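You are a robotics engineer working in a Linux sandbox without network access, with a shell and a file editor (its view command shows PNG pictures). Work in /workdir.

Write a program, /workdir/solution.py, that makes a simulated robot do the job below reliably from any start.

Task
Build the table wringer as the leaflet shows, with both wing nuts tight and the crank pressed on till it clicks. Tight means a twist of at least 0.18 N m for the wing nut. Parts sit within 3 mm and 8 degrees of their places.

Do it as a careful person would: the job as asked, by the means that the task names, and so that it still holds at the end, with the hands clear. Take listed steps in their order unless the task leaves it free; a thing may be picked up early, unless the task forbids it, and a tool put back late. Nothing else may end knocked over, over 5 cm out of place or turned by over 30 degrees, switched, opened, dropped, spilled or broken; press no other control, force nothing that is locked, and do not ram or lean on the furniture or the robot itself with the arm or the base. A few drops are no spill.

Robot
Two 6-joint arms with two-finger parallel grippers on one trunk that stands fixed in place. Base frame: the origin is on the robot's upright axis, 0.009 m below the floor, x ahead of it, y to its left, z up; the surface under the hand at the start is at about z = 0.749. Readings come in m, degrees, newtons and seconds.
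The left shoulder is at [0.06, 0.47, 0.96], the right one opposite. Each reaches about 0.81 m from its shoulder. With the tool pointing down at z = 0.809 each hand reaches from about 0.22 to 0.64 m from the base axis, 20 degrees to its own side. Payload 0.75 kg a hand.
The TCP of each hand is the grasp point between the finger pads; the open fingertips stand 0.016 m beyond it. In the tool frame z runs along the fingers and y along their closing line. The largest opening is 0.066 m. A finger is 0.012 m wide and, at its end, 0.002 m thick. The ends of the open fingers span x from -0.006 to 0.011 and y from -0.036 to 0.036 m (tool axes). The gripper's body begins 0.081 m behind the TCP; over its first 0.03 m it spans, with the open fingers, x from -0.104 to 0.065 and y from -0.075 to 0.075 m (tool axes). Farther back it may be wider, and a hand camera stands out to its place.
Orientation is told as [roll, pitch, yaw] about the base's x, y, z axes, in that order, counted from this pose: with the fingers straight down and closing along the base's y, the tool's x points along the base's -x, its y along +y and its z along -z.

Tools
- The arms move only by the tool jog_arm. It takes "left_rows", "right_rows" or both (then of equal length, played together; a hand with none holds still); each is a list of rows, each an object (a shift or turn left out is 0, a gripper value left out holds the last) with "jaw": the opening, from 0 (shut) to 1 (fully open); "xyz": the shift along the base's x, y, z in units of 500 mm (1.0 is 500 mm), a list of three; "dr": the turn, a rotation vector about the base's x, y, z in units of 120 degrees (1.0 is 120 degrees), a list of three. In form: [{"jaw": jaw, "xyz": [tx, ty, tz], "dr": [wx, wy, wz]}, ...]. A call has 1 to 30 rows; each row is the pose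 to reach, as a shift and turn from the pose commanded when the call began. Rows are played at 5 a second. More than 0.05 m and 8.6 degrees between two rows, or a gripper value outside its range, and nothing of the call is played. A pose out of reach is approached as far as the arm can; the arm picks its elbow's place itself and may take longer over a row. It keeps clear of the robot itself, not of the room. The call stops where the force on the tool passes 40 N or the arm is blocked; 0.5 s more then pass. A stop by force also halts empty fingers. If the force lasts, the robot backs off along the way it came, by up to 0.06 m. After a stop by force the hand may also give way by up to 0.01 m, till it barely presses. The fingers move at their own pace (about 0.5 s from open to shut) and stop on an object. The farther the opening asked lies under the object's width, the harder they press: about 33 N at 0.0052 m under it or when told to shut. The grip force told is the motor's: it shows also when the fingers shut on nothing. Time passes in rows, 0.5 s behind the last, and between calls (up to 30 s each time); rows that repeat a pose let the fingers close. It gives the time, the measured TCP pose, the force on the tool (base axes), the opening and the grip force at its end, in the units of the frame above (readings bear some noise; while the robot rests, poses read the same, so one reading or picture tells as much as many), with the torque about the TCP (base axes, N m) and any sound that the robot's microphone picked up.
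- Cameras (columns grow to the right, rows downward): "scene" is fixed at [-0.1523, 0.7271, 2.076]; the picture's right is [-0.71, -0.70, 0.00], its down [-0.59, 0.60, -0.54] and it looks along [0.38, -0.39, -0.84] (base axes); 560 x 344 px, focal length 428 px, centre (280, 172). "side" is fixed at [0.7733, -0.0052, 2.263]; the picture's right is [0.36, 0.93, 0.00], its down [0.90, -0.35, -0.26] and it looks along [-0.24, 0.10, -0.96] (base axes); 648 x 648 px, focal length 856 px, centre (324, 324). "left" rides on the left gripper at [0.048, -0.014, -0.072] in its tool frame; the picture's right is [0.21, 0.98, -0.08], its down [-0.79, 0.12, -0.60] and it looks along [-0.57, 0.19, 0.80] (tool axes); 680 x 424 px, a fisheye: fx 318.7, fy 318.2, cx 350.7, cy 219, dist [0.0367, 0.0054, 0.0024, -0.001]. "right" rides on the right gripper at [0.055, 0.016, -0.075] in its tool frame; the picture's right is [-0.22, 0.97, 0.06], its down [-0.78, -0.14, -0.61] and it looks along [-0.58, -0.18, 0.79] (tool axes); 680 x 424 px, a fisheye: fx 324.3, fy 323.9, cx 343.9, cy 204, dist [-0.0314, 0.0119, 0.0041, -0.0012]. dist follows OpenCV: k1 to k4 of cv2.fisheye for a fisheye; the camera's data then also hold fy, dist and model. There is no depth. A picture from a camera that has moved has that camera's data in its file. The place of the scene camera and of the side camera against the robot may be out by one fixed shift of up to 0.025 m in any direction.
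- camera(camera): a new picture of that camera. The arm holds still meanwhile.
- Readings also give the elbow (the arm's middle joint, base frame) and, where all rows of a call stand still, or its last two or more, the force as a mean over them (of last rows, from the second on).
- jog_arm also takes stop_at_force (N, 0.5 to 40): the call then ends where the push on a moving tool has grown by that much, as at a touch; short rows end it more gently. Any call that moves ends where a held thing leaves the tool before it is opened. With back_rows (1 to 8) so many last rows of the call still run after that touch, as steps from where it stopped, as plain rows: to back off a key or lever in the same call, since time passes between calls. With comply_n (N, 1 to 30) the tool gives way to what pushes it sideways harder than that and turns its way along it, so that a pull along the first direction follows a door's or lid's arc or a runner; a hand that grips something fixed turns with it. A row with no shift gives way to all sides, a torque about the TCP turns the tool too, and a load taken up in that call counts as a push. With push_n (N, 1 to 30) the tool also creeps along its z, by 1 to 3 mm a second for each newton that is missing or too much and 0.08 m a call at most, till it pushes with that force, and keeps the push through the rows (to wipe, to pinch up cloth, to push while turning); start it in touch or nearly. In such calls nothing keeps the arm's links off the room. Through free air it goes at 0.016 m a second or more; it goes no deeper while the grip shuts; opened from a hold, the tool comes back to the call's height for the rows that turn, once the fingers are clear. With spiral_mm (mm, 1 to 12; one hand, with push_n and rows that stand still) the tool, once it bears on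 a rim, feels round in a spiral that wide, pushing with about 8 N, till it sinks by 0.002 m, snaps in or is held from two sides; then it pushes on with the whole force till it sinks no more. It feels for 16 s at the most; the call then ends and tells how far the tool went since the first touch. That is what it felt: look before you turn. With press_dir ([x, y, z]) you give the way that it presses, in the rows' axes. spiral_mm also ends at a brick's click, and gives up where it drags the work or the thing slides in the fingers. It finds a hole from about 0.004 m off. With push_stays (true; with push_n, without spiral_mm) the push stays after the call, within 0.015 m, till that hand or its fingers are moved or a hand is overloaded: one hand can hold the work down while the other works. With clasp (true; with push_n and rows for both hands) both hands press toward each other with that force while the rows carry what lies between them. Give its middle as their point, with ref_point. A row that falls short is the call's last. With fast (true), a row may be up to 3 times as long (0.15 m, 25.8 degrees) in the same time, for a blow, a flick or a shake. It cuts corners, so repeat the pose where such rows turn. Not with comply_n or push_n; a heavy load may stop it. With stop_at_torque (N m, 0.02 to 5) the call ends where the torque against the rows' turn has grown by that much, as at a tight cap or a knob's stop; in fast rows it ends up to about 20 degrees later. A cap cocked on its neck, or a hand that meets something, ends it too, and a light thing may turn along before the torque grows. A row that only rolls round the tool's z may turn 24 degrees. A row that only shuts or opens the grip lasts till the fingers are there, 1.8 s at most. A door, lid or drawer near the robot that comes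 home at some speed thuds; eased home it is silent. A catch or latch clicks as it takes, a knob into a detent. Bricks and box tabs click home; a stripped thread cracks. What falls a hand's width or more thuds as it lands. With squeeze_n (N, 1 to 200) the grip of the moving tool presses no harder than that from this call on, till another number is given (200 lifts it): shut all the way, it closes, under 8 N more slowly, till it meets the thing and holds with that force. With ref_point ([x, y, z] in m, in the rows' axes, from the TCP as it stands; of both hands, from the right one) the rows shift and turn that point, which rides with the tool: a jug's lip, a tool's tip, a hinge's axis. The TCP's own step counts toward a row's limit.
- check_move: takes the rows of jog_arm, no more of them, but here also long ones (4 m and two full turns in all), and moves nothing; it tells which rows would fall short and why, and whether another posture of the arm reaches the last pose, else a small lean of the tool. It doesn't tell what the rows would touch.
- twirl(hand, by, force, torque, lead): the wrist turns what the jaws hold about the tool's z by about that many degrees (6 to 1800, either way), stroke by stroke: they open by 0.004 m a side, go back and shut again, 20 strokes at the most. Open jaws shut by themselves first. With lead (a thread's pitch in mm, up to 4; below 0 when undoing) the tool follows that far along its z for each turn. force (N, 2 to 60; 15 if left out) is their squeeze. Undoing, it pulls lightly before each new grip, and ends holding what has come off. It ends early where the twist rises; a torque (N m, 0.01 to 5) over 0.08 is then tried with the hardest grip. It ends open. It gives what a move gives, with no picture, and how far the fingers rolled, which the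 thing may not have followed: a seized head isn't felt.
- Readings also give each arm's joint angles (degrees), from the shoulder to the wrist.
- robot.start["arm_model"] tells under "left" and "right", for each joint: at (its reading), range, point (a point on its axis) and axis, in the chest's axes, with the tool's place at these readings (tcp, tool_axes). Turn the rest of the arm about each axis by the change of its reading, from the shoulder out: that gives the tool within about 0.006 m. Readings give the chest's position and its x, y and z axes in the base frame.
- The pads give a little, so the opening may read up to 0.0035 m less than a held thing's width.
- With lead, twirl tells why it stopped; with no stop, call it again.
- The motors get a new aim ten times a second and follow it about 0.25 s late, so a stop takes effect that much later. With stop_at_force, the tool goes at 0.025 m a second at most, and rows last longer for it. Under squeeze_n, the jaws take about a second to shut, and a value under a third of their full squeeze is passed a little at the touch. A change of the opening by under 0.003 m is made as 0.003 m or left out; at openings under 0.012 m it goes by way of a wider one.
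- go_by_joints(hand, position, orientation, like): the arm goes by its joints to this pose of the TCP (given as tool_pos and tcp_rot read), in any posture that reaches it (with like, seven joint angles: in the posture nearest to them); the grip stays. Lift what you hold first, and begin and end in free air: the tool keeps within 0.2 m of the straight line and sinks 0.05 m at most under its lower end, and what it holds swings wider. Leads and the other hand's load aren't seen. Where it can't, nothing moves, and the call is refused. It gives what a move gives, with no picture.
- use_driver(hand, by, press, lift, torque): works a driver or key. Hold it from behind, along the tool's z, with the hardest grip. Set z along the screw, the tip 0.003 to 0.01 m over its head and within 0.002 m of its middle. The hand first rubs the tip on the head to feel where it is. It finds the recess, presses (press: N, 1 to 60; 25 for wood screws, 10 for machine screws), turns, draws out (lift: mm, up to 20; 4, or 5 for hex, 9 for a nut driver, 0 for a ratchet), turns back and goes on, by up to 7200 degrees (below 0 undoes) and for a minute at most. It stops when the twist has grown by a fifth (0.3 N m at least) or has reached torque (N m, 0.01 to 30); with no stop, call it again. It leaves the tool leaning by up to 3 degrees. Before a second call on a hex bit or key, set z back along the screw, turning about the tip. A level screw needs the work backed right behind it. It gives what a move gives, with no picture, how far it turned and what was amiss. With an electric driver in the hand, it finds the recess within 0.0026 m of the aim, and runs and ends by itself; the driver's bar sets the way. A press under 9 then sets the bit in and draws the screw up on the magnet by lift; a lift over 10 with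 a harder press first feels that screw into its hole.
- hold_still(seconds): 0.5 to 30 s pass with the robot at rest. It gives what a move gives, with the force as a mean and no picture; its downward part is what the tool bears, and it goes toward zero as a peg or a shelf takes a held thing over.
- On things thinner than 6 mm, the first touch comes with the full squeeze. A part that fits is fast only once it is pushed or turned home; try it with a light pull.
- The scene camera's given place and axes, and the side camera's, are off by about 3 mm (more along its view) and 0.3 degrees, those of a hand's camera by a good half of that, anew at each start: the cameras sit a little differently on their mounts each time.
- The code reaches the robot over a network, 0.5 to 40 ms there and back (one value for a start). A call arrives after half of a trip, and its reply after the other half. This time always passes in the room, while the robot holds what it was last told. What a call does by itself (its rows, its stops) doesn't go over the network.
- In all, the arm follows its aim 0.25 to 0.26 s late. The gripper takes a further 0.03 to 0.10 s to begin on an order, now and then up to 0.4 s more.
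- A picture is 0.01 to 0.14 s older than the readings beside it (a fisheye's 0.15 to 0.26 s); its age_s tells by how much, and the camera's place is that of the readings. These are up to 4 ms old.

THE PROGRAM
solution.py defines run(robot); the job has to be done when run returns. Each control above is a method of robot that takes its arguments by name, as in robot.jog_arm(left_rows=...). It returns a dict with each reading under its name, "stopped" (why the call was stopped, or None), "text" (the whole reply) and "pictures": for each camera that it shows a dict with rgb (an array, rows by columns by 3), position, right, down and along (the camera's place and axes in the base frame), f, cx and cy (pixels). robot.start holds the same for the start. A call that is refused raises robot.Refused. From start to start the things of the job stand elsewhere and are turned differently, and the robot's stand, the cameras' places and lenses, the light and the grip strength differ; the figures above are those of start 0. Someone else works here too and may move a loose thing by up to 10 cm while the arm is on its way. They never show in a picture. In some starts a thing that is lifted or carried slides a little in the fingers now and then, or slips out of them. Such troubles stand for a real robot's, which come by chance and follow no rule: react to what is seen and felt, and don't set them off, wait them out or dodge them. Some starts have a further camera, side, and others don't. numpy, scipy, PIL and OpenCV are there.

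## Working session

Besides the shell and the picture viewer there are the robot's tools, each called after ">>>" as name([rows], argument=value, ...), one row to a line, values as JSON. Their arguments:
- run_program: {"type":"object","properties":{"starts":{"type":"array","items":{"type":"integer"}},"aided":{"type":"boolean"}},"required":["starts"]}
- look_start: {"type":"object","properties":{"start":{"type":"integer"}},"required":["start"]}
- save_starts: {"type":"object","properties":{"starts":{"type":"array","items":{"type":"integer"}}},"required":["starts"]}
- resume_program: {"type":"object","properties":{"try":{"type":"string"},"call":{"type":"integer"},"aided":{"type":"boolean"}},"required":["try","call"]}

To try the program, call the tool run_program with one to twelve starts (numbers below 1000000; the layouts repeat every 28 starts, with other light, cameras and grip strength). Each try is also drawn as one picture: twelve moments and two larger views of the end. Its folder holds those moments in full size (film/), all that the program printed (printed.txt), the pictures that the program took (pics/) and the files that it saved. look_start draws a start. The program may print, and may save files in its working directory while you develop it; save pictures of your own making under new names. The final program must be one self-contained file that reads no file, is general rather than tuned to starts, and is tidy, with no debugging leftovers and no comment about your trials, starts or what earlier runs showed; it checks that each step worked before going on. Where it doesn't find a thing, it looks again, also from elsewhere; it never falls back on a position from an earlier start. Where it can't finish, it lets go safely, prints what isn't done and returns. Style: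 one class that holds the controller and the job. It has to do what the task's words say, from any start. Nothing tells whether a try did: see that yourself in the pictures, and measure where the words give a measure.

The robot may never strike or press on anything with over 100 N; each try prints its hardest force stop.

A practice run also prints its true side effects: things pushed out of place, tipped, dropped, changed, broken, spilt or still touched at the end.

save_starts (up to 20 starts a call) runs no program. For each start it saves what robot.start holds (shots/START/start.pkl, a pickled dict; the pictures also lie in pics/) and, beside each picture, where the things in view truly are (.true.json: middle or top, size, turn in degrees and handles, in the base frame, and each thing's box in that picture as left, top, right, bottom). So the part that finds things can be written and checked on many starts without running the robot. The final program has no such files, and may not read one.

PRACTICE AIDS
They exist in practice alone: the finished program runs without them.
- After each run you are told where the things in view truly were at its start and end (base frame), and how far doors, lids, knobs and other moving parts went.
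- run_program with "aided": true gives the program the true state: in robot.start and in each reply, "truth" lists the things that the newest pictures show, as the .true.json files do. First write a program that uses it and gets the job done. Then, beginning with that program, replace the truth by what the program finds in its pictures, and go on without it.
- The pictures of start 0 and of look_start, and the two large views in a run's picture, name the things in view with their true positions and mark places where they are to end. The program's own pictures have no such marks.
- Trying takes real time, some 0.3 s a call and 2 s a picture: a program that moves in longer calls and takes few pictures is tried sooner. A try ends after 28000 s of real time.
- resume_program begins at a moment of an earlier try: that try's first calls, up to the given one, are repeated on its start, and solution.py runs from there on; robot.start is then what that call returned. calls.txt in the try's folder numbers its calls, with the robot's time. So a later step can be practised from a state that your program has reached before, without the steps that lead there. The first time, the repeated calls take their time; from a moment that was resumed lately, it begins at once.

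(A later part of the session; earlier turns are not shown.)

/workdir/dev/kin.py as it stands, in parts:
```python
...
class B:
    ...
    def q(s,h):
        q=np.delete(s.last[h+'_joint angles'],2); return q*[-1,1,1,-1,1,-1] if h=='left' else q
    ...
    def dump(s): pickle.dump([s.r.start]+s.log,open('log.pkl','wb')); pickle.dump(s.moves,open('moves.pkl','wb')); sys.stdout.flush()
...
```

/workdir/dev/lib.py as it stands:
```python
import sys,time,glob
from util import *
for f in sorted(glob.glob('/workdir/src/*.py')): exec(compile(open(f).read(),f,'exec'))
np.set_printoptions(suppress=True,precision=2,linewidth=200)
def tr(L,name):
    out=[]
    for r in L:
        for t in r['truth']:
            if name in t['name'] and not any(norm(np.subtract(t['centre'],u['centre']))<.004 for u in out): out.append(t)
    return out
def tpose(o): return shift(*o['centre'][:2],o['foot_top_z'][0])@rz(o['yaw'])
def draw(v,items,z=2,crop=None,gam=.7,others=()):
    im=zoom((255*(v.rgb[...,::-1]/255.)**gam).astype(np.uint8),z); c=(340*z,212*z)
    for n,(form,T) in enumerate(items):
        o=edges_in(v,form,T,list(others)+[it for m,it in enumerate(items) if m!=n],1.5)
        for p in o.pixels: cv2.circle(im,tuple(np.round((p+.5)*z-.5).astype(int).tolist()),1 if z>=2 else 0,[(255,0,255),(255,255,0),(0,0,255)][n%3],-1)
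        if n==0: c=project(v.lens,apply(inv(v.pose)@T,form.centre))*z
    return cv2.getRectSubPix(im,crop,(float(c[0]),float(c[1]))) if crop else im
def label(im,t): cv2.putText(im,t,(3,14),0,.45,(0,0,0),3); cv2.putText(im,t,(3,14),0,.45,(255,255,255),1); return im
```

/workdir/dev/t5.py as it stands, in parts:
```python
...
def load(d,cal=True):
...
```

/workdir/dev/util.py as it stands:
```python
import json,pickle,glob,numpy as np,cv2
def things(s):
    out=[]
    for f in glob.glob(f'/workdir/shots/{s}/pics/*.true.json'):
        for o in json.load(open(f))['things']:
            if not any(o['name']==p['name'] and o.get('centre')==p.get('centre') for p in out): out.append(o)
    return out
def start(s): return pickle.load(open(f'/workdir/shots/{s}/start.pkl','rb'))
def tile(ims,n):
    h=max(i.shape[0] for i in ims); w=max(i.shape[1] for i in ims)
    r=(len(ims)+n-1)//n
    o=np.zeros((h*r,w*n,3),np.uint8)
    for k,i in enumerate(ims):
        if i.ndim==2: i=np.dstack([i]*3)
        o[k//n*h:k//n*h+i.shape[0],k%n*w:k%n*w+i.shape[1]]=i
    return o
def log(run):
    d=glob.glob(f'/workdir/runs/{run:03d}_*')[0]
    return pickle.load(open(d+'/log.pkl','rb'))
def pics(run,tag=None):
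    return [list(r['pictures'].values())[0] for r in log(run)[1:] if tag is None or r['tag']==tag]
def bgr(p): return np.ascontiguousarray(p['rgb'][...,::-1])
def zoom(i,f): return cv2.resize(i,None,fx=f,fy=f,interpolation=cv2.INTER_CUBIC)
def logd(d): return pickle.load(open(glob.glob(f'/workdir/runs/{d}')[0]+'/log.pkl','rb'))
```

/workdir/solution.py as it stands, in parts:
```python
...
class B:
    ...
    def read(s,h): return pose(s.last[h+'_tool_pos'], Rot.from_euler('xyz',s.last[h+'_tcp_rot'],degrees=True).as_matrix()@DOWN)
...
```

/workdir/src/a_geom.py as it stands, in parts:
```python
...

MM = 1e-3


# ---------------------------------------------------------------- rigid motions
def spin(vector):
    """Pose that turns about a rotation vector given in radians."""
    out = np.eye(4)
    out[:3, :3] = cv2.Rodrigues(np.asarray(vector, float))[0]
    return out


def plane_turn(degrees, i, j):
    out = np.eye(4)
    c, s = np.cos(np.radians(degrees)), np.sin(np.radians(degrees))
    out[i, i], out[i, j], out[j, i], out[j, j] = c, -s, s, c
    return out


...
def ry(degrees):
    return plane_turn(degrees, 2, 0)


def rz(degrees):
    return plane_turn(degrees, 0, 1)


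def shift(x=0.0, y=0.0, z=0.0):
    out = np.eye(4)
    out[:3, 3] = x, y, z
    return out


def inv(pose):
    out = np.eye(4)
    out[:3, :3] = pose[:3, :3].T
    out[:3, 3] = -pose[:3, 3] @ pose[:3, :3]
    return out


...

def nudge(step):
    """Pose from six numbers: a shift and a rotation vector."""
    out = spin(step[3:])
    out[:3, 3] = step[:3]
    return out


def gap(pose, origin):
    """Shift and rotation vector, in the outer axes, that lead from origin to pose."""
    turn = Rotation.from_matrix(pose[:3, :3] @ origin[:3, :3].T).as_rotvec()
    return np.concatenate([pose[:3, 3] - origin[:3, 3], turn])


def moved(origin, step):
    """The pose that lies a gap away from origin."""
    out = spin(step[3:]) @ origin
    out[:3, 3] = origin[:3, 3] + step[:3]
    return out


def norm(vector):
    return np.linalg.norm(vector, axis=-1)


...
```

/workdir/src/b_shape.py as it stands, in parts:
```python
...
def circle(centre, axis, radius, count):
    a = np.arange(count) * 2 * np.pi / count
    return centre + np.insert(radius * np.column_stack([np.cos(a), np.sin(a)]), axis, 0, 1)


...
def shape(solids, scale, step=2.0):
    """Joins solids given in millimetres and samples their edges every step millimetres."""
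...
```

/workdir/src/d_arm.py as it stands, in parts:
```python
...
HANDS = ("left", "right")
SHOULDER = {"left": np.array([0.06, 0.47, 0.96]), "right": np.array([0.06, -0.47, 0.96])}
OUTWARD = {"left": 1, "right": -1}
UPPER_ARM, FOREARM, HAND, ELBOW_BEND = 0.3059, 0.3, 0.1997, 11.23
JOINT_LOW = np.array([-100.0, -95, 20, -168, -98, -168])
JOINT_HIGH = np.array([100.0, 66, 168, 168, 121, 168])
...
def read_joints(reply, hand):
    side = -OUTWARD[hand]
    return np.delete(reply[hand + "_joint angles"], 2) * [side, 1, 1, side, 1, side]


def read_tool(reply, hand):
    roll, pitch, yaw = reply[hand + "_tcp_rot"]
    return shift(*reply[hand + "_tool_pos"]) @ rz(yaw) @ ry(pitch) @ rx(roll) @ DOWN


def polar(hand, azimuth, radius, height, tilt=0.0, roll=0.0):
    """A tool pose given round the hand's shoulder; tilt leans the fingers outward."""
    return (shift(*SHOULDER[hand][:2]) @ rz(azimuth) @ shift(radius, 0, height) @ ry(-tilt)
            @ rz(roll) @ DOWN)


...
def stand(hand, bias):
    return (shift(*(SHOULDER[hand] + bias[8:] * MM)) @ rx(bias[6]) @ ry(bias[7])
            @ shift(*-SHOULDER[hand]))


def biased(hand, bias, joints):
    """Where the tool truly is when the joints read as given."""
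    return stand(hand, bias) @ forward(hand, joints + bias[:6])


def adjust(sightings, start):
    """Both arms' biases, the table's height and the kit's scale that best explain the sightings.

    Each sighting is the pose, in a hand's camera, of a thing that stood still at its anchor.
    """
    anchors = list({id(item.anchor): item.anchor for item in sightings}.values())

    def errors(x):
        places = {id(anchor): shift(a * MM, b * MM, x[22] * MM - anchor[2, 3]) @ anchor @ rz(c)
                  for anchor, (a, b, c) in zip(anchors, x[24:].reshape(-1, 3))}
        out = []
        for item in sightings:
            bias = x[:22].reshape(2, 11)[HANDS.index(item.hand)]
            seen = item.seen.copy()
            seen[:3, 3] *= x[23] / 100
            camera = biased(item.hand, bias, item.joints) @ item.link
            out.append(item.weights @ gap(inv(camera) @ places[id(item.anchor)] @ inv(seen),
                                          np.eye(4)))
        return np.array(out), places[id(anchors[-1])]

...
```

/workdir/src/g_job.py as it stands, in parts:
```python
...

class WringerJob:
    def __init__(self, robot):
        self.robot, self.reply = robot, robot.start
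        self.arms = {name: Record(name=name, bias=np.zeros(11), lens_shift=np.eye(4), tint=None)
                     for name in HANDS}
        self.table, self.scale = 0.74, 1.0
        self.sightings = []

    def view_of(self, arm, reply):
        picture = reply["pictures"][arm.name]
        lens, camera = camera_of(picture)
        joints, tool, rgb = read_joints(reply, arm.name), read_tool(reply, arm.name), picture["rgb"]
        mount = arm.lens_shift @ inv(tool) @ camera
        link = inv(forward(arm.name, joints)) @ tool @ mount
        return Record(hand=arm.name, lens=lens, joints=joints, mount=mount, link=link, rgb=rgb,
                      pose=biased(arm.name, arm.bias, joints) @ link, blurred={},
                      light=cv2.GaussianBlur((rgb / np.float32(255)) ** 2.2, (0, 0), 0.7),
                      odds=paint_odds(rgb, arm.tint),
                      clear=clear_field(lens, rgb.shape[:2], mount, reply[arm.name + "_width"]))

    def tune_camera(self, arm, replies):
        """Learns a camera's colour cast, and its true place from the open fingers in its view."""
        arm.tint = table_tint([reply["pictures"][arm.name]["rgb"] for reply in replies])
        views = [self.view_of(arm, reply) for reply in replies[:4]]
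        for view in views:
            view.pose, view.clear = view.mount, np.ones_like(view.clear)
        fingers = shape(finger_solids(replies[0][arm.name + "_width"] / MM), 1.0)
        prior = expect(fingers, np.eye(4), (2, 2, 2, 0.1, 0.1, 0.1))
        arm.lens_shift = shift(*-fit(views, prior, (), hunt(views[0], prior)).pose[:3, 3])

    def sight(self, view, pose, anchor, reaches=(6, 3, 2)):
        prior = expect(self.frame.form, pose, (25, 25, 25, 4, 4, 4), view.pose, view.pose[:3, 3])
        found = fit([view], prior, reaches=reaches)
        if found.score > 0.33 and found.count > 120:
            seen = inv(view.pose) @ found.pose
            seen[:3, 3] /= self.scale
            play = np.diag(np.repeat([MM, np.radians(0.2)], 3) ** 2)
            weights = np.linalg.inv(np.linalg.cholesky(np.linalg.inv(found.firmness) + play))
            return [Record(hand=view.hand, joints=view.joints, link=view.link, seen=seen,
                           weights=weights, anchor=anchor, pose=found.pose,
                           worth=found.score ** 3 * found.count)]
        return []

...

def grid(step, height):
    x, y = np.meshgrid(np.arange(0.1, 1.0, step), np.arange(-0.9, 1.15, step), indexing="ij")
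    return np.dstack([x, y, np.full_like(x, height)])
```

```bash
cd /workdir && python - <<'E'
import re
p='src/a_geom.py'; s=open(p).read()
s=s.replace('''    out = np.eye(4)
    c, s = np.cos(np.radians(degrees)), np.sin(np.radians(degrees))
    out[i, i], out[i, j], out[j, i], out[j, j] = c, -s, s, c
''','''    c, s = np.cos(np.radians(degrees)), np.sin(np.radians(degrees))
    out = np.zeros((*np.shape(c), 4, 4)) + SAME
    out[..., i, i], out[..., i, j], out[..., j, i], out[..., j, j] = c, -s, s, c
''').replace('''    out = np.eye(4)
    out[:3, 3] = x, y, z
''','''    out = np.zeros((*np.broadcast(x, y, z).shape, 4, 4)) + SAME
    out[..., 0, 3], out[..., 1, 3], out[..., 2, 3] = x, y, z
''').replace('MM = 1e-3\n','MM = 1e-3\nSAME = np.eye(4)\n').replace('''def nudge(step):''','''def apply_each(poses, points):
    return points @ np.swapaxes(poses[..., :3, :3], -1, -2) + poses[..., None, :3, 3]


def nudge(step):''')
open(p,'w').write(s)
p='src/d_arm.py'; s=open(p).read()
a=s.index('JOINT_LOW'); b=s.index('def read_tool')
s=s[:a]+'''JOINT_LOW = np.array([-100.0, -95, 24, -120, 14, -168])
JOINT_HIGH = np.array([100.0, 66, 165, 120, 121, 168])
DOWN = np.diag([-1.0, 1.0, -1.0, 1.0])
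OPEN = 66 * MM
PLAY = np.array([0.22, 0.6, 0.48, 0.3, 0.3, 0.3])   # degrees by which friction holds a joint back


def forward(hand, joints):
    """Pose of the tool for six joint angles."""
    waist, shoulder, elbow, twist, pitch, roll = np.moveaxis(joints, -1, 0)
    return (shift(*SHOULDER[hand]) @ rz(waist) @ ry(shoulder + ELBOW_BEND) @ shift(z=UPPER_ARM)
            @ ry(elbow - ELBOW_BEND) @ shift(z=FOREARM) @ rz(twist) @ ry(pitch) @ rz(roll)
            @ shift(z=HAND))


def postures(hand, poses):
    """Joint angles that reach the poses; the elbow is straight where they are too far."""
    wrist = poses[..., :3, 3] - HAND * poses[..., :3, 2] - SHOULDER[hand]
    bend = np.arccos(np.clip((norm(wrist) ** 2 - UPPER_ARM ** 2 - FOREARM ** 2)
                             / (2 * UPPER_ARM * FOREARM), -1, 1))
    waist = np.arctan2(wrist[..., 1], wrist[..., 0])
    lean = (np.arctan2(norm(wrist[..., :2]), wrist[..., 2])
            - np.arctan2(FOREARM * np.sin(bend), UPPER_ARM + FOREARM * np.cos(bend)))
    cw, sw, cf, sf = np.cos(waist), np.sin(waist), np.cos(lean + bend), np.sin(lean + bend)
    forearm = np.stack([cw * cf, sw * cf, -sf, -sw, cw, 0 * cw, cw * sf, sw * sf, cf], -1)
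    m = forearm.reshape(*waist.shape, 3, 3) @ poses[..., :3, :3]
    joints = [waist, lean, bend, np.arctan2(m[..., 1, 2], m[..., 0, 2]),
              np.arccos(np.clip(m[..., 2, 2], -1, 1)), np.arctan2(m[..., 2, 1], -m[..., 2, 0])]
    return np.degrees(np.stack(joints, -1)) + [0, -ELBOW_BEND, ELBOW_BEND, 0, 0, 0]


def leeway(joints):
    """Degrees left to the nearest joint limit."""
    return np.minimum(joints - JOINT_LOW, JOINT_HIGH - joints).min(-1)


def paced(hand, path, pace):
    """Postures along a path of postures, about pace apart, that start and end gently."""
    poses = forward(hand, path)
    steps = np.maximum(norm(np.diff(poses[:, :3, 3], axis=0)),
                       0.25 * norm(np.diff(poses[:, :3, :3], axis=0)).max(1))
    way = np.concatenate([[0], np.cumsum(steps + 1e-9)])
    count = int(np.ceil(way[-1] / pace + min(1.5, 2 * way[-1] / pace)))
    ramp = np.minimum(1, 0.3 + 0.4 * np.arange(count))
    marks = np.cumsum(np.minimum(ramp, ramp[::-1] ** 1.6))
    return np.column_stack([np.interp(marks / marks[-1] * way[-1], way, q) for q in path.T])


'''+s[b:]
s=s.replace('item.link','item.mount').replace('''def adjust(''','''def solve(arm, poses):
    """What the joints read when the tool truly is at the poses."""
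    return postures(arm.name, inv(stand(arm.name, arm.bias)) @ poses) - arm.bias[:6]


def adjust(''')
open(p,'w').write(s)
s=open('src/g_job.py').read()
a=s.index('class WringerJob'); b=s.index('    def view_of'); c=s.index('def grid')
open('src/f_plan.py','w').write(s[:a]+s[c:])
t=s[b:c].rstrip()+'\n'
t=t.replace('''        joints, tool, rgb = read_joints(reply, arm.name), read_tool(reply, arm.name), picture["rgb"]
        mount = arm.lens_shift @ inv(tool) @ camera
        link = inv(forward(arm.name, joints)) @ tool @ mount
''','''        tool, rgb = read_tool(reply, arm.name), picture["rgb"]
        joints, mount = postures(arm.name, tool), arm.lens_shift @ inv(tool) @ camera
''').replace(' link=link,','').replace('@ link,','@ mount,').replace('link=view.link','mount=view.mount').replace('view.link','view.mount')
open('src/h_look.py','w').write('\n    # ------------------------------------------------------------ looking\n\n'+t)
import os; os.remove('src/g_job.py')
s=open('dev/lib.py').read()
s=s.replace("for f in sorted(glob.glob('/workdir/src/*.py')): exec(compile(open(f).read(),f,'exec'))","SRC=''.join(open(f).read() for f in sorted(glob.glob('/workdir/src/*.py'))); open('/tmp/all.py','w').write(SRC); exec(compile(SRC,'/tmp/all.py','exec'))")
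open('dev/lib.py','w').write(s)
E
cat > src/g_move.py <<'E'


# ---------------------------------------------------------------- the controller and the job

class Setback(Exception):
    """A step did not work out."""


class WringerJob:
    def __init__(self, robot):
        self.robot = robot
        self.arms = {name: Record(name=name, bias=np.zeros(11), lens_shift=SAME, tint=None,
                                  sag=np.array([0, 0.5, 0.2, 0, 0, 0]), play=PLAY.copy(),
                                  way=np.zeros(6), load=None, in_step=False) for name in HANDS}
        self.table, self.scale = 0.74, 1.0
        self.sightings, self.things = [], []
        self.note(robot.start)

    # ------------------------------------------------------------ moving

    def note(self, reply):
        self.reply = reply
        for arm in self.arms.values():
            arm.joints = postures(arm.name, read_tool(reply, arm.name))
            arm.tool = biased(arm.name, arm.bias, arm.joints)
            arm.width = reply[arm.name + "_width"]
        return reply

    def learn_sag(self, arm):
        """Takes what the joints trail their command by as lasting."""
        arm.sag = arm.joints - postures(arm.name, arm.command) + arm.way * arm.play
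        arm.aim = arm.joints

    def reset_command(self, arm, joints):
        """Goes to a posture by an absolute order, after which the commanded pose is known."""
        pose = forward(arm.name, joints)
        turn = Rotation.from_matrix((pose @ DOWN)[:3, :3]).as_euler("xyz", degrees=True)
        side = -OUTWARD[arm.name]
        like = np.insert(joints * [side, 1, 1, side, 1, side], 2, 0)
        self.note(self.robot.go_by_joints(hand=arm.name, position=pose[:3, 3].tolist(),
                                          orientation=turn.tolist(), like=like.tolist()))
        arm.command, arm.way, arm.in_step = pose, np.zeros(6), True
        self.learn_sag(arm)

    def follow(self, arm, path, opening=None, free=True, **options):
        """Plays postures as rows, leading each joint by its sag and friction.

        free tells that the move ends without touching anything. Gives why it stopped, if it did.
        """
        orders, mark = [], arm.aim
        for joints in path:
            going = np.abs(joints - mark) > 0.04 + 0.06 * (np.arange(6) > 2)
            arm.way = np.where(going, np.sign(joints - mark), arm.way)
            mark = np.where(going, joints, mark)
            orders.append(forward(arm.name, joints - arm.sag + arm.way * arm.play))
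        jaw = {} if opening is None else {"jaw": float(np.clip(opening / OPEN, 0, 1))}
        for first in range(0, len(orders), 30):
            poses = [arm.command, *orders[first:first + 30]]
            strides = norm(np.reshape([gap(b, a) for a, b in zip(poses, poses[1:])], (-1, 2, 3)))
            fast = {"fast": True} if (strides > (0.049, 0.148)).any() else {}
            rows = [{"xyz": (step[:3] / 0.5).tolist(), "dr": (np.degrees(step[3:]) / 120).tolist(),
                     **jaw} for step in (gap(pose, arm.command) for pose in poses[1:])]
            self.note(self.robot.jog_arm(**{arm.name + "_rows": rows}, **fast, **options))
            arm.command, arm.aim = poses[-1], path[-1]
            if self.reply["stopped"]:
                arm.command, arm.in_step = forward(arm.name, arm.joints), False
                self.learn_sag(arm)
                return self.reply["stopped"]
        if free:
            self.learn_sag(arm)
        return None

    def line(self, arm, pose, pace=0.03, **options):
        """Moves the tool straight to a pose."""
        start = biased(arm.name, arm.bias, arm.aim)
        step = gap(pose, start)
        path = solve(arm, np.array([moved(start, t * step) for t in np.linspace(0, 1, 25)]))
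        if leeway(path).min() < min(-4, leeway(path[0])):
            raise Setback("it is out of reach")
        return self.follow(arm, paced(arm.name, path, pace), **options)

    def settle(self, arm, pose, within=0.5 * MM):
        """Corrects small errors until the tool is at a pose, and learns the joints' friction."""
        goal = solve(arm, pose)
        for _ in range(5):
            if norm(gap(pose, arm.tool) * [1, 1, 1, 0.06, 0.06, 0.06]) < within:
                break
            before = arm.way
            self.follow(arm, [goal, goal])
            short = (goal - arm.joints) * arm.way * (arm.way * before < 0)
            arm.play = np.clip(arm.play + 0.25 * short, 0.4 * PLAY, 2 * PLAY)
            self.learn_sag(arm)
E
cat > dev/mk <<'E'
#!/bin/bash
# dev/mk tail.py : builds solution.py from src plus dev tails
cd /workdir; cat src/*.py "$@" > solution.py; python -m py_compile solution.py && python -m pyflakes solution.py 2>/dev/null | head
E
chmod +x dev/mk
cat > dev/x1.py <<'E'

import sys,time
def run(robot):
    sys.stdout=open('out.txt','w'); np.set_printoptions(suppress=True,linewidth=200,precision=2)
    J=WringerJob(robot); a=J.arms['left']; f=J.follow
    def fo(arm,path,*x,**k):
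        w=arm.way; r=f(arm,path,*x,**k); e=gap(arm.tool,forward(arm.name,path[-1]))
        print('%5.1f n%2d'%(J.reply['time_s'],len(path)),'e',(e[:3]*1e3).round(1),'dq',arm.joints-path[-1],''.join('R' if x<0 else '.' for x in w*arm.way),r or ''); return r
    J.follow=fo
    for h in HANDS:
        J.reset_command(J.arms[h],postures(h,polar(h,5*OUTWARD[h],.24,1.08,-5))); print(J.reply['time_s'],J.arms[h].sag)
    rng=np.random.default_rng(0)
    for az,r,z,t,ro in ((-30,.5,1.02,0,90),(10,.35,.86,10,-100),(-20,.52,1.0,0,-90)):
        T=polar('left',az,r,z,t,ro); print('transit'); J.follow(a,paced('left',np.linspace(a.aim,solve(a,T),30),.06)); J.settle(a,T,.3*MM)
        for i in range(3):
            print('step'); T=shift(*rng.normal(size=3)*.0015)@T; J.settle(a,T,.3*MM)
        print('down'); J.line(a,shift(z=-.02)@T,.006); J.line(a,shift(z=-.04)@T,.006); J.line(a,T,.02); print(a.sag,a.play)
    print(robot.camera(camera='left').keys()); sys.stdout.flush()
E
dev/mk dev/x1.py
```

```text
(no output)
```

>>> run_program(starts=[17])

```text
start 17: the program ran to its end; ended at 82 s after 75 calls; force stops 0; side effects: none; picture: runs/011_start17/film.png
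truly, at the start (base frame, m): green wringer frame middle [0.475, 0.173, 0.839], turned -79.0 degrees; white drip pan middle [0.485, 0.397, 0.75], turned 175.0 degrees; wooden bearing block middle [0.421, -0.072, 0.751], turned 50.0 degrees; wooden bearing block middle [0.255, -0.242, 0.751], turned -173.0 degrees; brass pressure block middle [0.588, -0.281, 0.764], turned 12.0 degrees; brass pressure block middle [0.616, 0.014, 0.764], turned 168.0 degrees; red rubber buffer middle [0.514, -0.067, 0.751], turned -93.0 degrees; red rubber buffer middle [0.347, 0.576, 0.751], turned 37.0 degrees; cream drive roller middle [0.329, 0.173, 0.766], turned -4.0 degrees; grey top roller middle [0.262, 0.19, 0.766], turned 176.0 degrees; green top bar middle [0.645, 0.64, 0.749], turned 63.0 degrees; wing nut middle [0.358, 0.412, 0.749], turned 34.0 degrees; wing nut middle [0.616, -0.075, 0.749], turned 136.0 degrees; green wringer crank middle [0.528, -0.15, 0.754], turned 39.0 degrees; wooden roller rest middle [0.297, 0.187, 0.755], turned -94.0 degrees
truly, at the end (base frame, m): green wringer frame middle [0.475, 0.173, 0.839], turned -79.0 degrees; white drip pan middle [0.485, 0.397, 0.75], turned 175.0 degrees; wooden bearing block middle [0.421, -0.072, 0.751], turned 50.0 degrees; wooden bearing block middle [0.255, -0.242, 0.751], turned -173.0 degrees; brass pressure block middle [0.588, -0.281, 0.764], turned 12.0 degrees; brass pressure block middle [0.616, 0.014, 0.764], turned 168.0 degrees; red rubber buffer middle [0.514, -0.067, 0.751], turned -93.0 degrees; red rubber buffer middle [0.347, 0.576, 0.751], turned 37.0 degrees; cream drive roller middle [0.329, 0.173, 0.766], turned -4.0 degrees; grey top roller middle [0.262, 0.19, 0.766], turned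 176.0 degrees; green top bar middle [0.645, 0.64, 0.749], turned 63.0 degrees; wing nut middle [0.358, 0.412, 0.749], turned 34.0 degrees; wing nut middle [0.616, -0.075, 0.749], turned 136.0 degrees; green wringer crank middle [0.528, -0.15, 0.754], turned 39.0 degrees; wooden roller rest middle [0.297, 0.187, 0.755], turned -94.0 degrees
```

```bash
cd /workdir && cat $(ls -d runs/*|tail -1)/out.txt | tr -s ' '
```

```text
1.7 [-0.38 0.75 0.21 0.17 -0.45 -0.36]
3.5 [ 0.19 1.12 -0.11 -0.18 -0.01 0.16]
transit
 5.7 n 8 e [-0.4 0.5 -1.2] dq [ 0.26 0.47 -0.55 -0.6 0.79 0.3 ] ...... 
 6.6 n 2 e [ 1.1 2.9 -3. ] dq [ 0.07 0.45 -0.18 0.7 0.43 -0.26] .RRR.. 
 7.6 n 2 e [-0.9 0.6 -1.5] dq [ 0.09 -0.43 1. -0.2 -0.67 0.37] ...R.R 
 8.5 n 2 e [ 0.1 -1.6 3.2] dq [-0.23 0.14 -0.85 0.2 0.51 -0.21] .RRRRR 
 9.4 n 2 e [ 1.5 2.1 -3. ] dq [ 0.37 -0.01 0.59 -0.2 -0.58 0.26] RRRRRR 
 10.4 n 2 e [-1.1 -0.2 0. ] dq [-0.12 0.05 -0.08 0.1 0.33 -0.11] R.RRRR 
step
 11.3 n 2 e [-0.4 0.1 -0.6] dq [-0.09 -0.03 0.16 0.2 -0.03 -0.07] RR...R 
 12.3 n 2 e [-0.2 0.1 -0.2] dq [ 0.08 -0.07 0.14 -0.2 -0.07 0.16] ...R.. 
 13.2 n 2 e [0.5 0.4 0.2] dq [ 0.03 -0.03 -0. 0.1 -0.07 0.14] R..R.R 
 14.2 n 2 e [-0. -1.6 1.2] dq [-0.04 0.06 -0.35 -0.3 0.08 0.03] ...R.. 
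 15.1 n 2 e [-0.2 0.2 1.9] dq [-0.03 0.08 -0.5 0.1 0.53 -0.42] .RRR.. 
step
 16.1 n 2 e [0.6 0.4 0.7] dq [ 0.04 -0.17 0.15 0.1 -0.28 0.45] .R..RR 
 17.0 n 2 e [ 0.3 0.5 -0.7] dq [ 0.03 0.18 -0.17 0.1 0.19 -0.06] ..R.RR 
 17.9 n 2 e [-0.8 -0.6 -1.3] dq [-0.02 -0.14 0.48 -0.2 -0.34 -0.14] .RRRR. 
 18.9 n 2 e [-0.2 -0.1 0.3] dq [-0.06 -0.02 -0.03 0.1 0.05 0.15] .RRRRR 
 19.8 n 2 e [-0.2 -0.1 0.2] dq [-0.06 -0.02 -0.01 0.1 0.03 -0.15] R..R.R 
step
 20.8 n 2 e [-0.6 0.6 1.6] dq [ 0.14 -0.28 0.17 -0.3 0.01 0.01] .....R 
 21.7 n 2 e [-0.6 -0.2 -1.1] dq [-0.1 -0.05 0.31 0.1 -0.16 0.11] R..R.. 
 22.6 n 2 e [ 1. -1. -1.4] dq [-0.08 0.43 -0.45 0.1 0.12 -0.17] R..R.R 
 23.6 n 2 e [ 1.2 -1.2 -0.9] dq [-0.09 0.33 -0.37 0.1 -0.06 -0.18] .RR.RR 
 24.5 n 2 e [-1.2 0.4 1.2] dq [-0.07 -0.41 0.46 0.1 -0.15 -0.06] ...... 
down
 26.3 n 6 e [0.1 1. 2.4] dq [ 0.06 -0.44 0.29 0.1 -0.25 0.07] ...... 
 28.0 n 6 e [ 0.8 0.4 -2.1] dq [ 0.2 0.31 -0.11 -0.3 0. 0.41] RR.... 
 29.4 n 4 e [ 0.9 0.6 -2.2] dq [-0.01 0.26 -0.01 0.3 -0.05 -0.38] ..RRRR 
[-0.01 1.29 0.6 0.22 -0.19 -0.23] [0.14 0.8 0.29 0.15 0.12 0.17]
transit
 32.5 n13 e [ 2.4 -1.6 7.3] dq [-0.2 -0.96 -0.39 -0.32 0.64 -0.03] RRRRRR 
 33.5 n 2 e [-1. -0.3 -4.2] dq [-0.22 0.63 0.11 0.57 -0.24 -0.37] .R.R.. 
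 34.4 n 2 e [0. 0.8 0.9] dq [ 0.39 -0.22 0.13 -0.73 -0.19 0.94] .RRRR. 
 35.3 n 2 e [-0.7 0.2 -0.1] dq [-0.19 -0.05 0.08 0.68 0.06 -0.7 ] RR.R.R 
 36.3 n 2 e [ 0.8 -1. 0.6] dq [-0.05 0.01 -0.17 -0.36 0.15 0.24] R..R.R 
 37.2 n 2 e [-0.6 -0.4 -1.2] dq [ 0.03 0.01 0.31 -0.21 -0.45 0.02] ..RRRR 
step
 38.2 n 2 e [-0.7 1.7 -1. ] dq [ 0.16 0.21 -0.1 0.36 0.2 -0.24] RR..R. 
 39.1 n 2 e [ 0.6 -0.3 0.7] dq [ 0.1 -0.06 -0.08 -0.49 0.04 0.69] ...RRR 
 40.0 n 2 e [0.1 0.6 0.4] dq [-0.05 -0.02 -0.09 0.39 0.13 -0.67] .R.R.R 
 41.0 n 2 e [ 0.4 -0.4 -0.8] dq [ 0.01 0.23 -0.15 -0.25 0.09 0.53] R..R.R 
 41.9 n 2 e [0.7 1.4 1.4] dq [ 0.22 -0.3 0.13 -0.06 -0.39 0.13] .R.R.R 
step
 42.9 n 2 e [1.5 0.5 1.6] dq [-0.01 -0.09 -0.24 0.12 0.08 -0.33] R..... 
 43.8 n 2 e [-1.9 -1.1 -1.4] dq [-0.19 -0.02 0.35 0.17 -0.09 -0.06] .R.R.R 
 44.8 n 2 e [-2.1 -0.5 -2.5] dq [ 0.04 0.18 0.34 -0.18 -0.15 0.41] R.R... 
 45.7 n 2 e [0.8 0.8 1.5] dq [ 0.04 -0.04 -0.33 0.18 0.41 -0.34] RR.RRR 
 46.6 n 2 e [-0.6 -0.6 0.3] dq [-0.01 -0.12 0.07 -0.19 0.12 0.17] .RRRRR 
step
 47.6 n 2 e [-0.3 0.2 -0.5] dq [ 0.07 -0.03 0.2 -0.09 -0.31 0.09] ...R.R 
 48.5 n 2 e [ 0.2 -0.6 -0.1] dq [-0.05 0.06 -0.07 -0.16 0.08 0.01] ..R.R. 
 49.7 n 2 e [0.1 1.1 1.1] dq [ 0.09 -0.14 -0.07 0.24 0.13 -0.12] RRR... 
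 50.6 n 2 e [0.6 0.5 0.3] dq [ 0.04 0.04 -0.12 0.07 0.02 0.04] RR.RRR 
 51.5 n 2 e [ 0. -0.2 -1.2] dq [-0.06 0.14 0.13 0.07 -0.33 0.04] ...... 
down
 53.1 n 5 e [ 0.8 -0.9 0.7] dq [-0.1 -0.02 -0.15 -0.22 0.15 0.11] R..... 
 54.6 n 5 e [0.2 0.6 0.9] dq [ 0.01 -0.09 -0.12 0.29 0.23 -0.07] ...R.R 
 56.0 n 4 e [-1. 0.9 -1.4] dq [ 0.07 0.13 0.16 0.29 -0.15 -0.68] .RRRR. 
[ 0.11 0.78 0.35 0.4 0.05 -0.4 ] [0.13 0.56 0.31 0.16 0.13 0.13]
transit
 58.1 n 8 e [-3.2 -2.1 -2.4] dq [-0.11 -0.74 1.75 -0.6 -1.01 0.24] RR.... 
 59.0 n 2 e [0.4 0.4 0.3] dq [-0.07 0.39 -0.74 0.3 0.65 -0.03] R..R.. 
 60.0 n 2 e [ 0.3 -0.1 0.1] dq [-0.04 0.41 -0.73 0.1 0.62 -0.03] .RRRR. 
 60.9 n 2 e [ 0.6 -0.1 -4.1] dq [ 0.08 0.27 0.31 -0.2 -0.38 0.17] ...... 
 61.9 n 2 e [-0. -1.5 1.3] dq [-0.24 -0.13 -0.03 0.2 -0.15 -0.12] R.RRR. 
 62.8 n 2 e [0.2 0.1 3. ] dq [ 0.13 -0.08 -0.44 -0.3 0.32 0.2 ] RR.R.R 
step
 63.8 n 2 e [ 0.1 -0.5 -1.8] dq [-0.05 0.04 0.27 0. -0.32 0.05] ..RRR. 
 64.7 n 2 e [0.1 0.4 1.8] dq [ 0.01 0.16 -0.62 0.1 0.56 0.02] .RR.R. 
 65.7 n 2 e [ 0.3 0.7 -2.7] dq [ 0.05 -0.05 0.6 0.1 -0.55 0.05] ..RRR. 
 66.6 n 2 e [0. 0.5 0.5] dq [ 0.01 -0.02 -0.05 0.1 0.08 0.02] RRR.R. 
 67.5 n 2 e [-0.6 0.1 -1.2] dq [-0.05 0.11 0.03 0.1 0.15 -0.04] ..R... 
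step
 68.5 n 2 e [-1.2 0.2 -0.2] dq [-0.03 -0.38 0.7 0. -0.33 -0.03] ..R... 
 69.5 n 2 e [ 0.6 -0.4 1. ] dq [-0.02 0.03 -0.24 -0. 0.01 -0.02] ...... 
 70.5 n 2 e [ 0.1 -1. -1.1] dq [ 0.05 0.32 -0.33 -0.4 0.22 0.01] ..R... 
 71.4 n 2 e [ 0.3 0.6 -0.4] dq [-0.01 0.44 -0.7 0.2 0.65 0.02] .R.RR. 
 72.3 n 2 e [1.1 0.5 0.5] dq [ 0.01 -0.15 0.17 0.2 -0.42 0.04] ...R.. 
step
 73.3 n 2 e [ 0.1 -0.4 -0.2] dq [ 0.08 0.4 -0.66 -0.3 0.56 0.05] RRR.R. 
 74.2 n 2 e [ 1. 0.7 -1.4] dq [ 0.04 0.18 -0.04 0.2 -0.14 -0.04] RRRRR. 
 75.2 n 2 e [-0.4 0.5 0.3] dq [ 0.04 -0.15 0.22 0. -0.06 -0.06] ...RR. 
 76.1 n 2 e [-0.8 -0.5 -0.9] dq [-0.04 -0.1 0.35 -0.1 -0.15 0.05] .RR... 
 77.0 n 2 e [-0.6 0.1 1.7] dq [-0.04 -0.01 -0.3 0.1 0.41 -0.03] ...R.. 
down
 78.8 n 6 e [-0.5 0.3 0.2] dq [-0.06 -0.25 0.41 0.2 -0.26 -0.05] RRRRR. 
 80.3 n 5 e [-0.4 0. -0.1] dq [-0.05 -0. 0.03 0.1 0.08 -0.05] .R.... 
 81.7 n 4 e [ 0.5 -0.8 -2.2] dq [-0.06 0.06 0.33 -0. -0.48 -0.06] ..R.R. 
[-0.19 1.19 0.83 0.27 -0.32 -0.07] [0.1 0.8 0.38 0.12 0.14 0.12]
dict_keys(['stopped', 'text', 'taken', 'pictures'])
```

```bash
cd /workdir && cat > dev/x1.py <<'E'

import sys,time,pickle
def run(robot):
    sys.stdout=open('out.txt','w'); np.set_printoptions(suppress=True,linewidth=200,precision=2)
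    J=WringerJob(robot); a=J.arms['left']; a.play*=0; LOG=[]
    q0=postures('left',polar('left',-20,.47,1.02,0,90)); J.reset_command(a,q0); a.sag*=0
    def go(ds,tag):
        J.follow(a,[q0+d*np.array([1,1,-1,1,1,1]) for d in ds],free=False); LOG.append((tag,ds[-1],(a.joints-q0)*[1,1,-1,1,1,1],J.reply))
    d=0
    for st,n in ((.1,18),(-.1,30),(.1,22)):
        for i in range(n): d+=st; go([d],'ramp')
    for i in range(4): go([d],'hold')
    for st,n in ((.03,12),):
        for i in range(n): d+=st; go([d],'fine')
    rng=np.random.default_rng(0)
    for i in range(8):
        d=rng.normal()*.2; go(list(d+np.linspace(-2,0,8)),'slow')
    for i in range(8):
        d=rng.normal()*.2; go(list(d+np.array([1.2,-1.1,1,-.9,.8,-.7,.6,-.5,.4,-.3,.2,-.1,0])),'dith')
    for i in range(8):
        d=rng.normal()*.2; go(list(d+np.array([-2,-2,-.8,-.3,0])),'quick')
    pickle.dump(LOG,open('l.pkl','wb')); sys.stdout.flush()
E
dev/mk dev/x1.py
cat >> dev/util.py <<'E'
def plot(ys,w=900,h=200,lim=None,marks=()):
    im=np.full((h,w,3),255,np.uint8); lo,hi=lim or (min(np.min(y) for y in ys),max(np.max(y) for y in ys)); n=len(ys[0])
    P=lambda i,v:(int(5+i*(w-10)/(n-1)),int(h-5-(v-lo)/(hi-lo+1e-12)*(h-10)))
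    for m in marks: cv2.line(im,P(0,m),P(n-1,m),(220,220,220),1)
    for y,c in zip(ys,[(0,0,0),(0,0,255),(255,0,0),(0,160,0),(200,0,200)]):
        for i in range(n):
            cv2.circle(im,P(i,y[i]),2,c,-1)
            if i: cv2.line(im,P(i-1,y[i-1]),P(i,y[i]),c,1)
    cv2.putText(im,'%.2f..%.2f'%(lo,hi),(5,12),0,.4,(0,0,0),1); im[-1]=0; return im
def lastrun(s=''): return sorted(glob.glob('/workdir/runs/*start%s'%(s if s!='' else '*')))[-1]
E
```

```text
(no output)
```

>>> run_program(starts=[17], aided=true)

```text
start 17: the program ran to its end; ended at 120 s after 111 calls; force stops 0; side effects: none; picture: runs/012_start17/film.png
truly, at the start (base frame, m): green wringer frame middle [0.475, 0.173, 0.839], turned -79.0 degrees; white drip pan middle [0.485, 0.397, 0.75], turned 175.0 degrees; wooden bearing block middle [0.421, -0.072, 0.751], turned 50.0 degrees; wooden bearing block middle [0.255, -0.242, 0.751], turned -173.0 degrees; brass pressure block middle [0.588, -0.281, 0.764], turned 12.0 degrees; brass pressure block middle [0.616, 0.014, 0.764], turned 168.0 degrees; red rubber buffer middle [0.514, -0.067, 0.751], turned -93.0 degrees; red rubber buffer middle [0.347, 0.576, 0.751], turned 37.0 degrees; cream drive roller middle [0.329, 0.173, 0.766], turned -4.0 degrees; grey top roller middle [0.262, 0.19, 0.766], turned 176.0 degrees; green top bar middle [0.645, 0.64, 0.749], turned 63.0 degrees; wing nut middle [0.358, 0.412, 0.749], turned 34.0 degrees; wing nut middle [0.616, -0.075, 0.749], turned 136.0 degrees; green wringer crank middle [0.528, -0.15, 0.754], turned 39.0 degrees; wooden roller rest middle [0.297, 0.187, 0.755], turned -94.0 degrees
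truly, at the end (base frame, m): green wringer frame middle [0.475, 0.173, 0.839], turned -79.0 degrees; white drip pan middle [0.485, 0.397, 0.75], turned 175.0 degrees; wooden bearing block middle [0.421, -0.072, 0.751], turned 50.0 degrees; wooden bearing block middle [0.255, -0.242, 0.751], turned -173.0 degrees; brass pressure block middle [0.588, -0.281, 0.764], turned 12.0 degrees; brass pressure block middle [0.616, 0.014, 0.764], turned 168.0 degrees; red rubber buffer middle [0.514, -0.067, 0.751], turned -93.0 degrees; red rubber buffer middle [0.347, 0.576, 0.751], turned 37.0 degrees; cream drive roller middle [0.329, 0.173, 0.766], turned -4.0 degrees; grey top roller middle [0.262, 0.19, 0.766], turned 176.0 degrees; green top bar middle [0.645, 0.64, 0.749], turned 63.0 degrees; wing nut middle [0.358, 0.412, 0.749], turned 34.0 degrees; wing nut middle [0.616, -0.075, 0.749], turned 136.0 degrees; green wringer crank middle [0.528, -0.15, 0.754], turned 39.0 degrees; wooden roller rest middle [0.297, 0.187, 0.755], turned -94.0 degrees
```

```bash
cd /workdir/dev && python -c "
from util import *
L=pickle.load(open(lastrun()+'/l.pkl','rb')); c=np.array([l[1] for l in L]); q=np.array([l[2] for l in L])
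cv2.imwrite('a.png',tile([plot([c,q[:,j],q[:,j]-c],750,300,(-2,2.4),np.arange(-2,2.1,.5)) for j in range(6)],2))
for t in ('slow','dith','quick'):
    k=[l[0]==t for l in L]; print(t,(q[k]-c[k,None]).mean(0).round(2),(q[k]-c[k,None]).std(0).round(3))
"
```

```text
slow [-0.16  0.21 -0.93 -0.1  -0.22 -0.11] [0.07  0.124 0.217 0.116 0.185 0.114]
dith [-0.06  0.99 -0.62  0.06 -0.16 -0.01] [0.087 0.183 0.245 0.057 0.103 0.126]
quick [-0.14  0.2  -1.02 -0.14 -0.34 -0.02] [0.095 0.198 0.304 0.113 0.193 0.167]
```

View /workdir/dev/a.png

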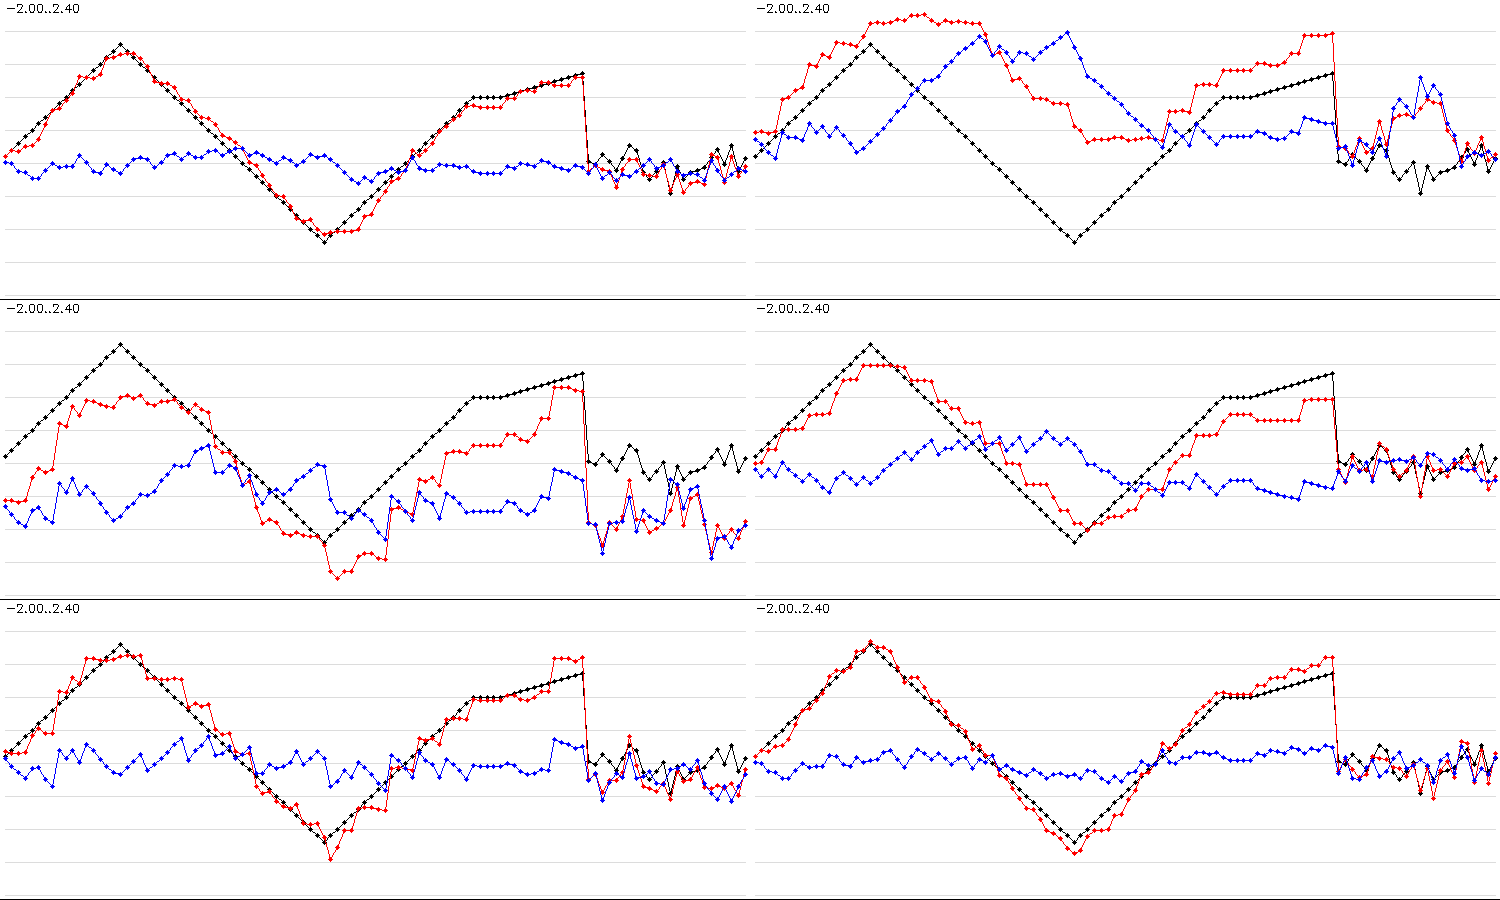

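```bash
cd /workdir/dev && python -c "
from lib import *
L=pickle.load(open(lastrun()+'/l.pkl','rb')); q0=postures('left',polar('left',-20,.47,1.02,0,90)); T0=forward('left',q0); S=[1e3,1e3,1e3,57.3,57.3,57.3]
for l in L[:12]+L[68:86]:
    q=np.delete(l[3]['left_joint angles'],2)*[-1,1,1,-1,1,-1]-q0
    print(l[0][0],'%.2f'%l[1],q.round(1),(gap(forward('left',q0+l[1]*np.array([1,1,-1,1,1,1])),T0)*S).round(1),(gap(read_tool(l[3],'left'),T0)*S).round(1))
print(L[3][3]['text'])
" | tr -s ' '
```

```text
r 0.10 [ 0.1 0.5 0.5 -0. 0.2 0.1] [ 0.5 1.1 -0.3 0.1 0.1 0. ] [-1.7 1.5 -6.7 0.4 1.1 -0. ]
r 0.20 [ 0.2 0.6 0.5 -0. 0.2 0.2] [ 1. 2.1 -0.6 0.3 0.1 0. ] [-1.4 2.1 -6.9 0.4 1.1 -0. ]
r 0.30 [0.2 0.5 0.5 0.2 0.2 0.2] [ 1.5 3.2 -0.9 0.4 0.2 0. ] [-1.3 2.7 -6.8 0.6 1.1 0. ]
r 0.40 [0.3 0.6 0.5 0.2 0.2 0.3] [ 1.9 4.3 -1.2 0.5 0.2 0. ] [-1. 3.3 -6.8 0.6 1.1 0. ]
r 0.50 [0.3 1. 0.3 0.4 0.4 0.3] [ 2.4 5.3 -1.5 0.6 0.3 0. ] [ 0.1 4.1 -9. 1. 1.3 0. ]
r 0.60 [0.4 1. 0.1 0.4 0.5 0.5] [ 2.9 6.4 -1.8 0.8 0.4 0. ] [ 0.5 4.8 -8.5 1. 1.3 0. ]
r 0.70 [0.6 1.2 0.1 0.5 0.5 0.7] [ 3.4 7.5 -2.1 0.9 0.4 0. ] [ 1.2 6.5 -9.7 1.1 1.4 0. ]
r 0.80 [0.8 1.2 0.1 0.5 0.5 0.9] [ 3.8 8.6 -2.4 1. 0.5 0. ] [ 2. 8.1 -9.9 1.1 1.4 0. ]
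r 0.90 [ 0.8 1.5 -0.6 0.7 1.2 0.9] [ 4.3 9.6 -2.7 1.1 0.6 0. ] [ 2.8 8.9 -9.1 1.3 1.6 0. ]
r 1.00 [ 0.9 1.5 -0.6 0.7 1.2 1. ] [ 4.7 10.7 -2.9 1.3 0.6 0. ] [ 3. 9.8 -9.1 1.3 1.6 0. ]
r 1.10 [ 1. 1.7 -0.8 0.7 1.3 1.1] [ 5.2 11.8 -3.2 1.4 0.7 0. ] [ 3.7 10.5 -9. 1.4 1.7 0. ]
r 1.20 [ 1.3 1.7 -0.8 0.7 1.3 1.4] [ 5.7 12.9 -3.5 1.5 0.7 0. ] [ 4.2 12.6 -9.3 1.4 1.7 0. ]
r 0.90 [ 0.9 1.3 -0.2 0.4 0.7 1.1] [ 4.3 9.6 -2.7 1.1 0.6 0. ] [ 2.2 8.2 -8.9 1. 1.5 -0.2]
r 1.00 [ 0.9 1.4 -0.3 0.6 1. 1.1] [ 4.7 10.7 -2.9 1.3 0.6 0. ] [ 2.1 9.2 -10. 1.3 1.8 -0.2]
h 1.00 [ 0.9 1.4 -0.3 0.6 1. 1.1] [ 4.7 10.7 -2.9 1.3 0.6 0. ] [ 2.1 9.2 -10. 1.4 1.7 -0.2]
h 1.00 [ 0.9 1.4 -0.3 0.6 1. 1.1] [ 4.7 10.7 -2.9 1.3 0.6 0. ] [ 2.1 9.2 -10. 1.4 1.7 -0.2]
h 1.00 [ 0.9 1.4 -0.3 0.6 1. 1.1] [ 4.7 10.7 -2.9 1.3 0.6 0. ] [ 2.1 9.2 -10. 1.4 1.7 -0.2]
h 1.00 [ 0.9 1.4 -0.3 0.6 1. 1.1] [ 4.7 10.7 -2.9 1.3 0.6 0. ] [ 2.1 9.2 -10. 1.4 1.7 -0.2]
f 1.03 [ 1. 1.6 -0.4 0.6 1.1 1.2] [ 4.9 11. -3. 1.3 0.6 0. ] [ 2.8 9.8 -10. 1.3 1.8 -0.2]
f 1.06 [ 1. 1.5 -0.4 0.6 1. 1.2] [ 5. 11.4 -3.1 1.3 0.7 0. ] [ 2.8 9.8 -10. 1.3 1.8 -0.2]
f 1.09 [ 1.1 1.6 -0.4 0.6 1. 1.3] [ 5.2 11.7 -3.2 1.4 0.7 0. ] [ 3. 10.7 -10.2 1.3 1.8 -0.2]
f 1.12 [ 1.1 1.6 -0.4 0.6 1.1 1.3] [ 5.3 12. -3.3 1.4 0.7 0. ] [ 3. 10.8 -10.3 1.3 1.8 -0.2]
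f 1.15 [ 1.1 1.6 -0.5 0.6 1.1 1.3] [ 5.4 12.3 -3.4 1.5 0.7 0. ] [ 3.2 10.7 -10.2 1.3 1.8 -0.2]
f 1.18 [ 1.2 1.7 -0.6 0.7 1.1 1.4] [ 5.6 12.7 -3.5 1.5 0.7 0. ] [ 4.1 11.5 -10.1 1.3 1.8 -0.2]
f 1.21 [ 1.2 1.7 -0.6 0.7 1.1 1.4] [ 5.7 13. -3.6 1.5 0.8 0. ] [ 4.1 11.5 -10.1 1.3 1.8 -0.2]
f 1.24 [ 1.2 2.1 -1.2 0.9 1.7 1.5] [ 5.8 13.3 -3.6 1.6 0.8 0. ] [ 4.5 12.2 -9.8 1.7 1.9 -0.2]
f 1.27 [ 1.2 2. -1.2 0.9 1.7 1.5] [ 6. 13.6 -3.7 1.6 0.8 0. ] [ 4.5 12.2 -9.8 1.7 1.9 -0.3]
f 1.30 [ 1.2 2. -1.2 0.9 1.7 1.5] [ 6.1 14. -3.8 1.6 0.8 0. ] [ 4.5 12.2 -9.8 1.7 1.9 -0.3]
f 1.33 [ 1.3 2. -1.2 0.9 1.7 1.6] [ 6.3 14.3 -3.9 1.7 0.8 0. ] [ 4.8 13.1 -10. 1.7 1.9 -0.3]
f 1.36 [ 1.3 2. -1.1 0.9 1.7 1.6] [ 6.4 14.6 -4. 1.7 0.9 0. ] [ 4.6 13.2 -10.3 1.7 2. -0.3]
time_s: 4.3
left_tool_pos: [0.5007, 0.3126, 1.0132]
left_tcp_rot: [1.2, -0.2, 70.0]
left_ft_force: [-3.2, 1.7, -0.7]
left_moment: [0.01, 0.1, 0.01]
left_width: 0.066
left_grasp_force: 0.0
left_joint angles: [19.7, 23.1, 0.0, 66.9, -0.2, 91.2, 89.7]
left_elbow: [0.222, 0.4118, 1.2128]
right_tool_pos: [0.3362, -0.1043, 1.0437]
right_tcp_rot: [-0.9, 0.7, 0.2]
right_ft_force: [-1.6, -2.2, -1.0]
right_moment: [0.12, -0.1, 0.0]
right_width: 0.066
right_grasp_force: 0.0
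right_joint angles: [52.9, 21.0, 0.0, 64.3, 0.1, 95.8, 52.6]
right_elbow: [0.158, -0.34, 1.219]
left joints allow a turn about the tool's z of: [260.0, -80.0]
chest position: [0.0001, -0.0002, 0.9599]
chest axes: [[1.0, 0.0, 0.0], [0.0, 1.0, 0.0], [0.0, 0.0, 1.0]]
```

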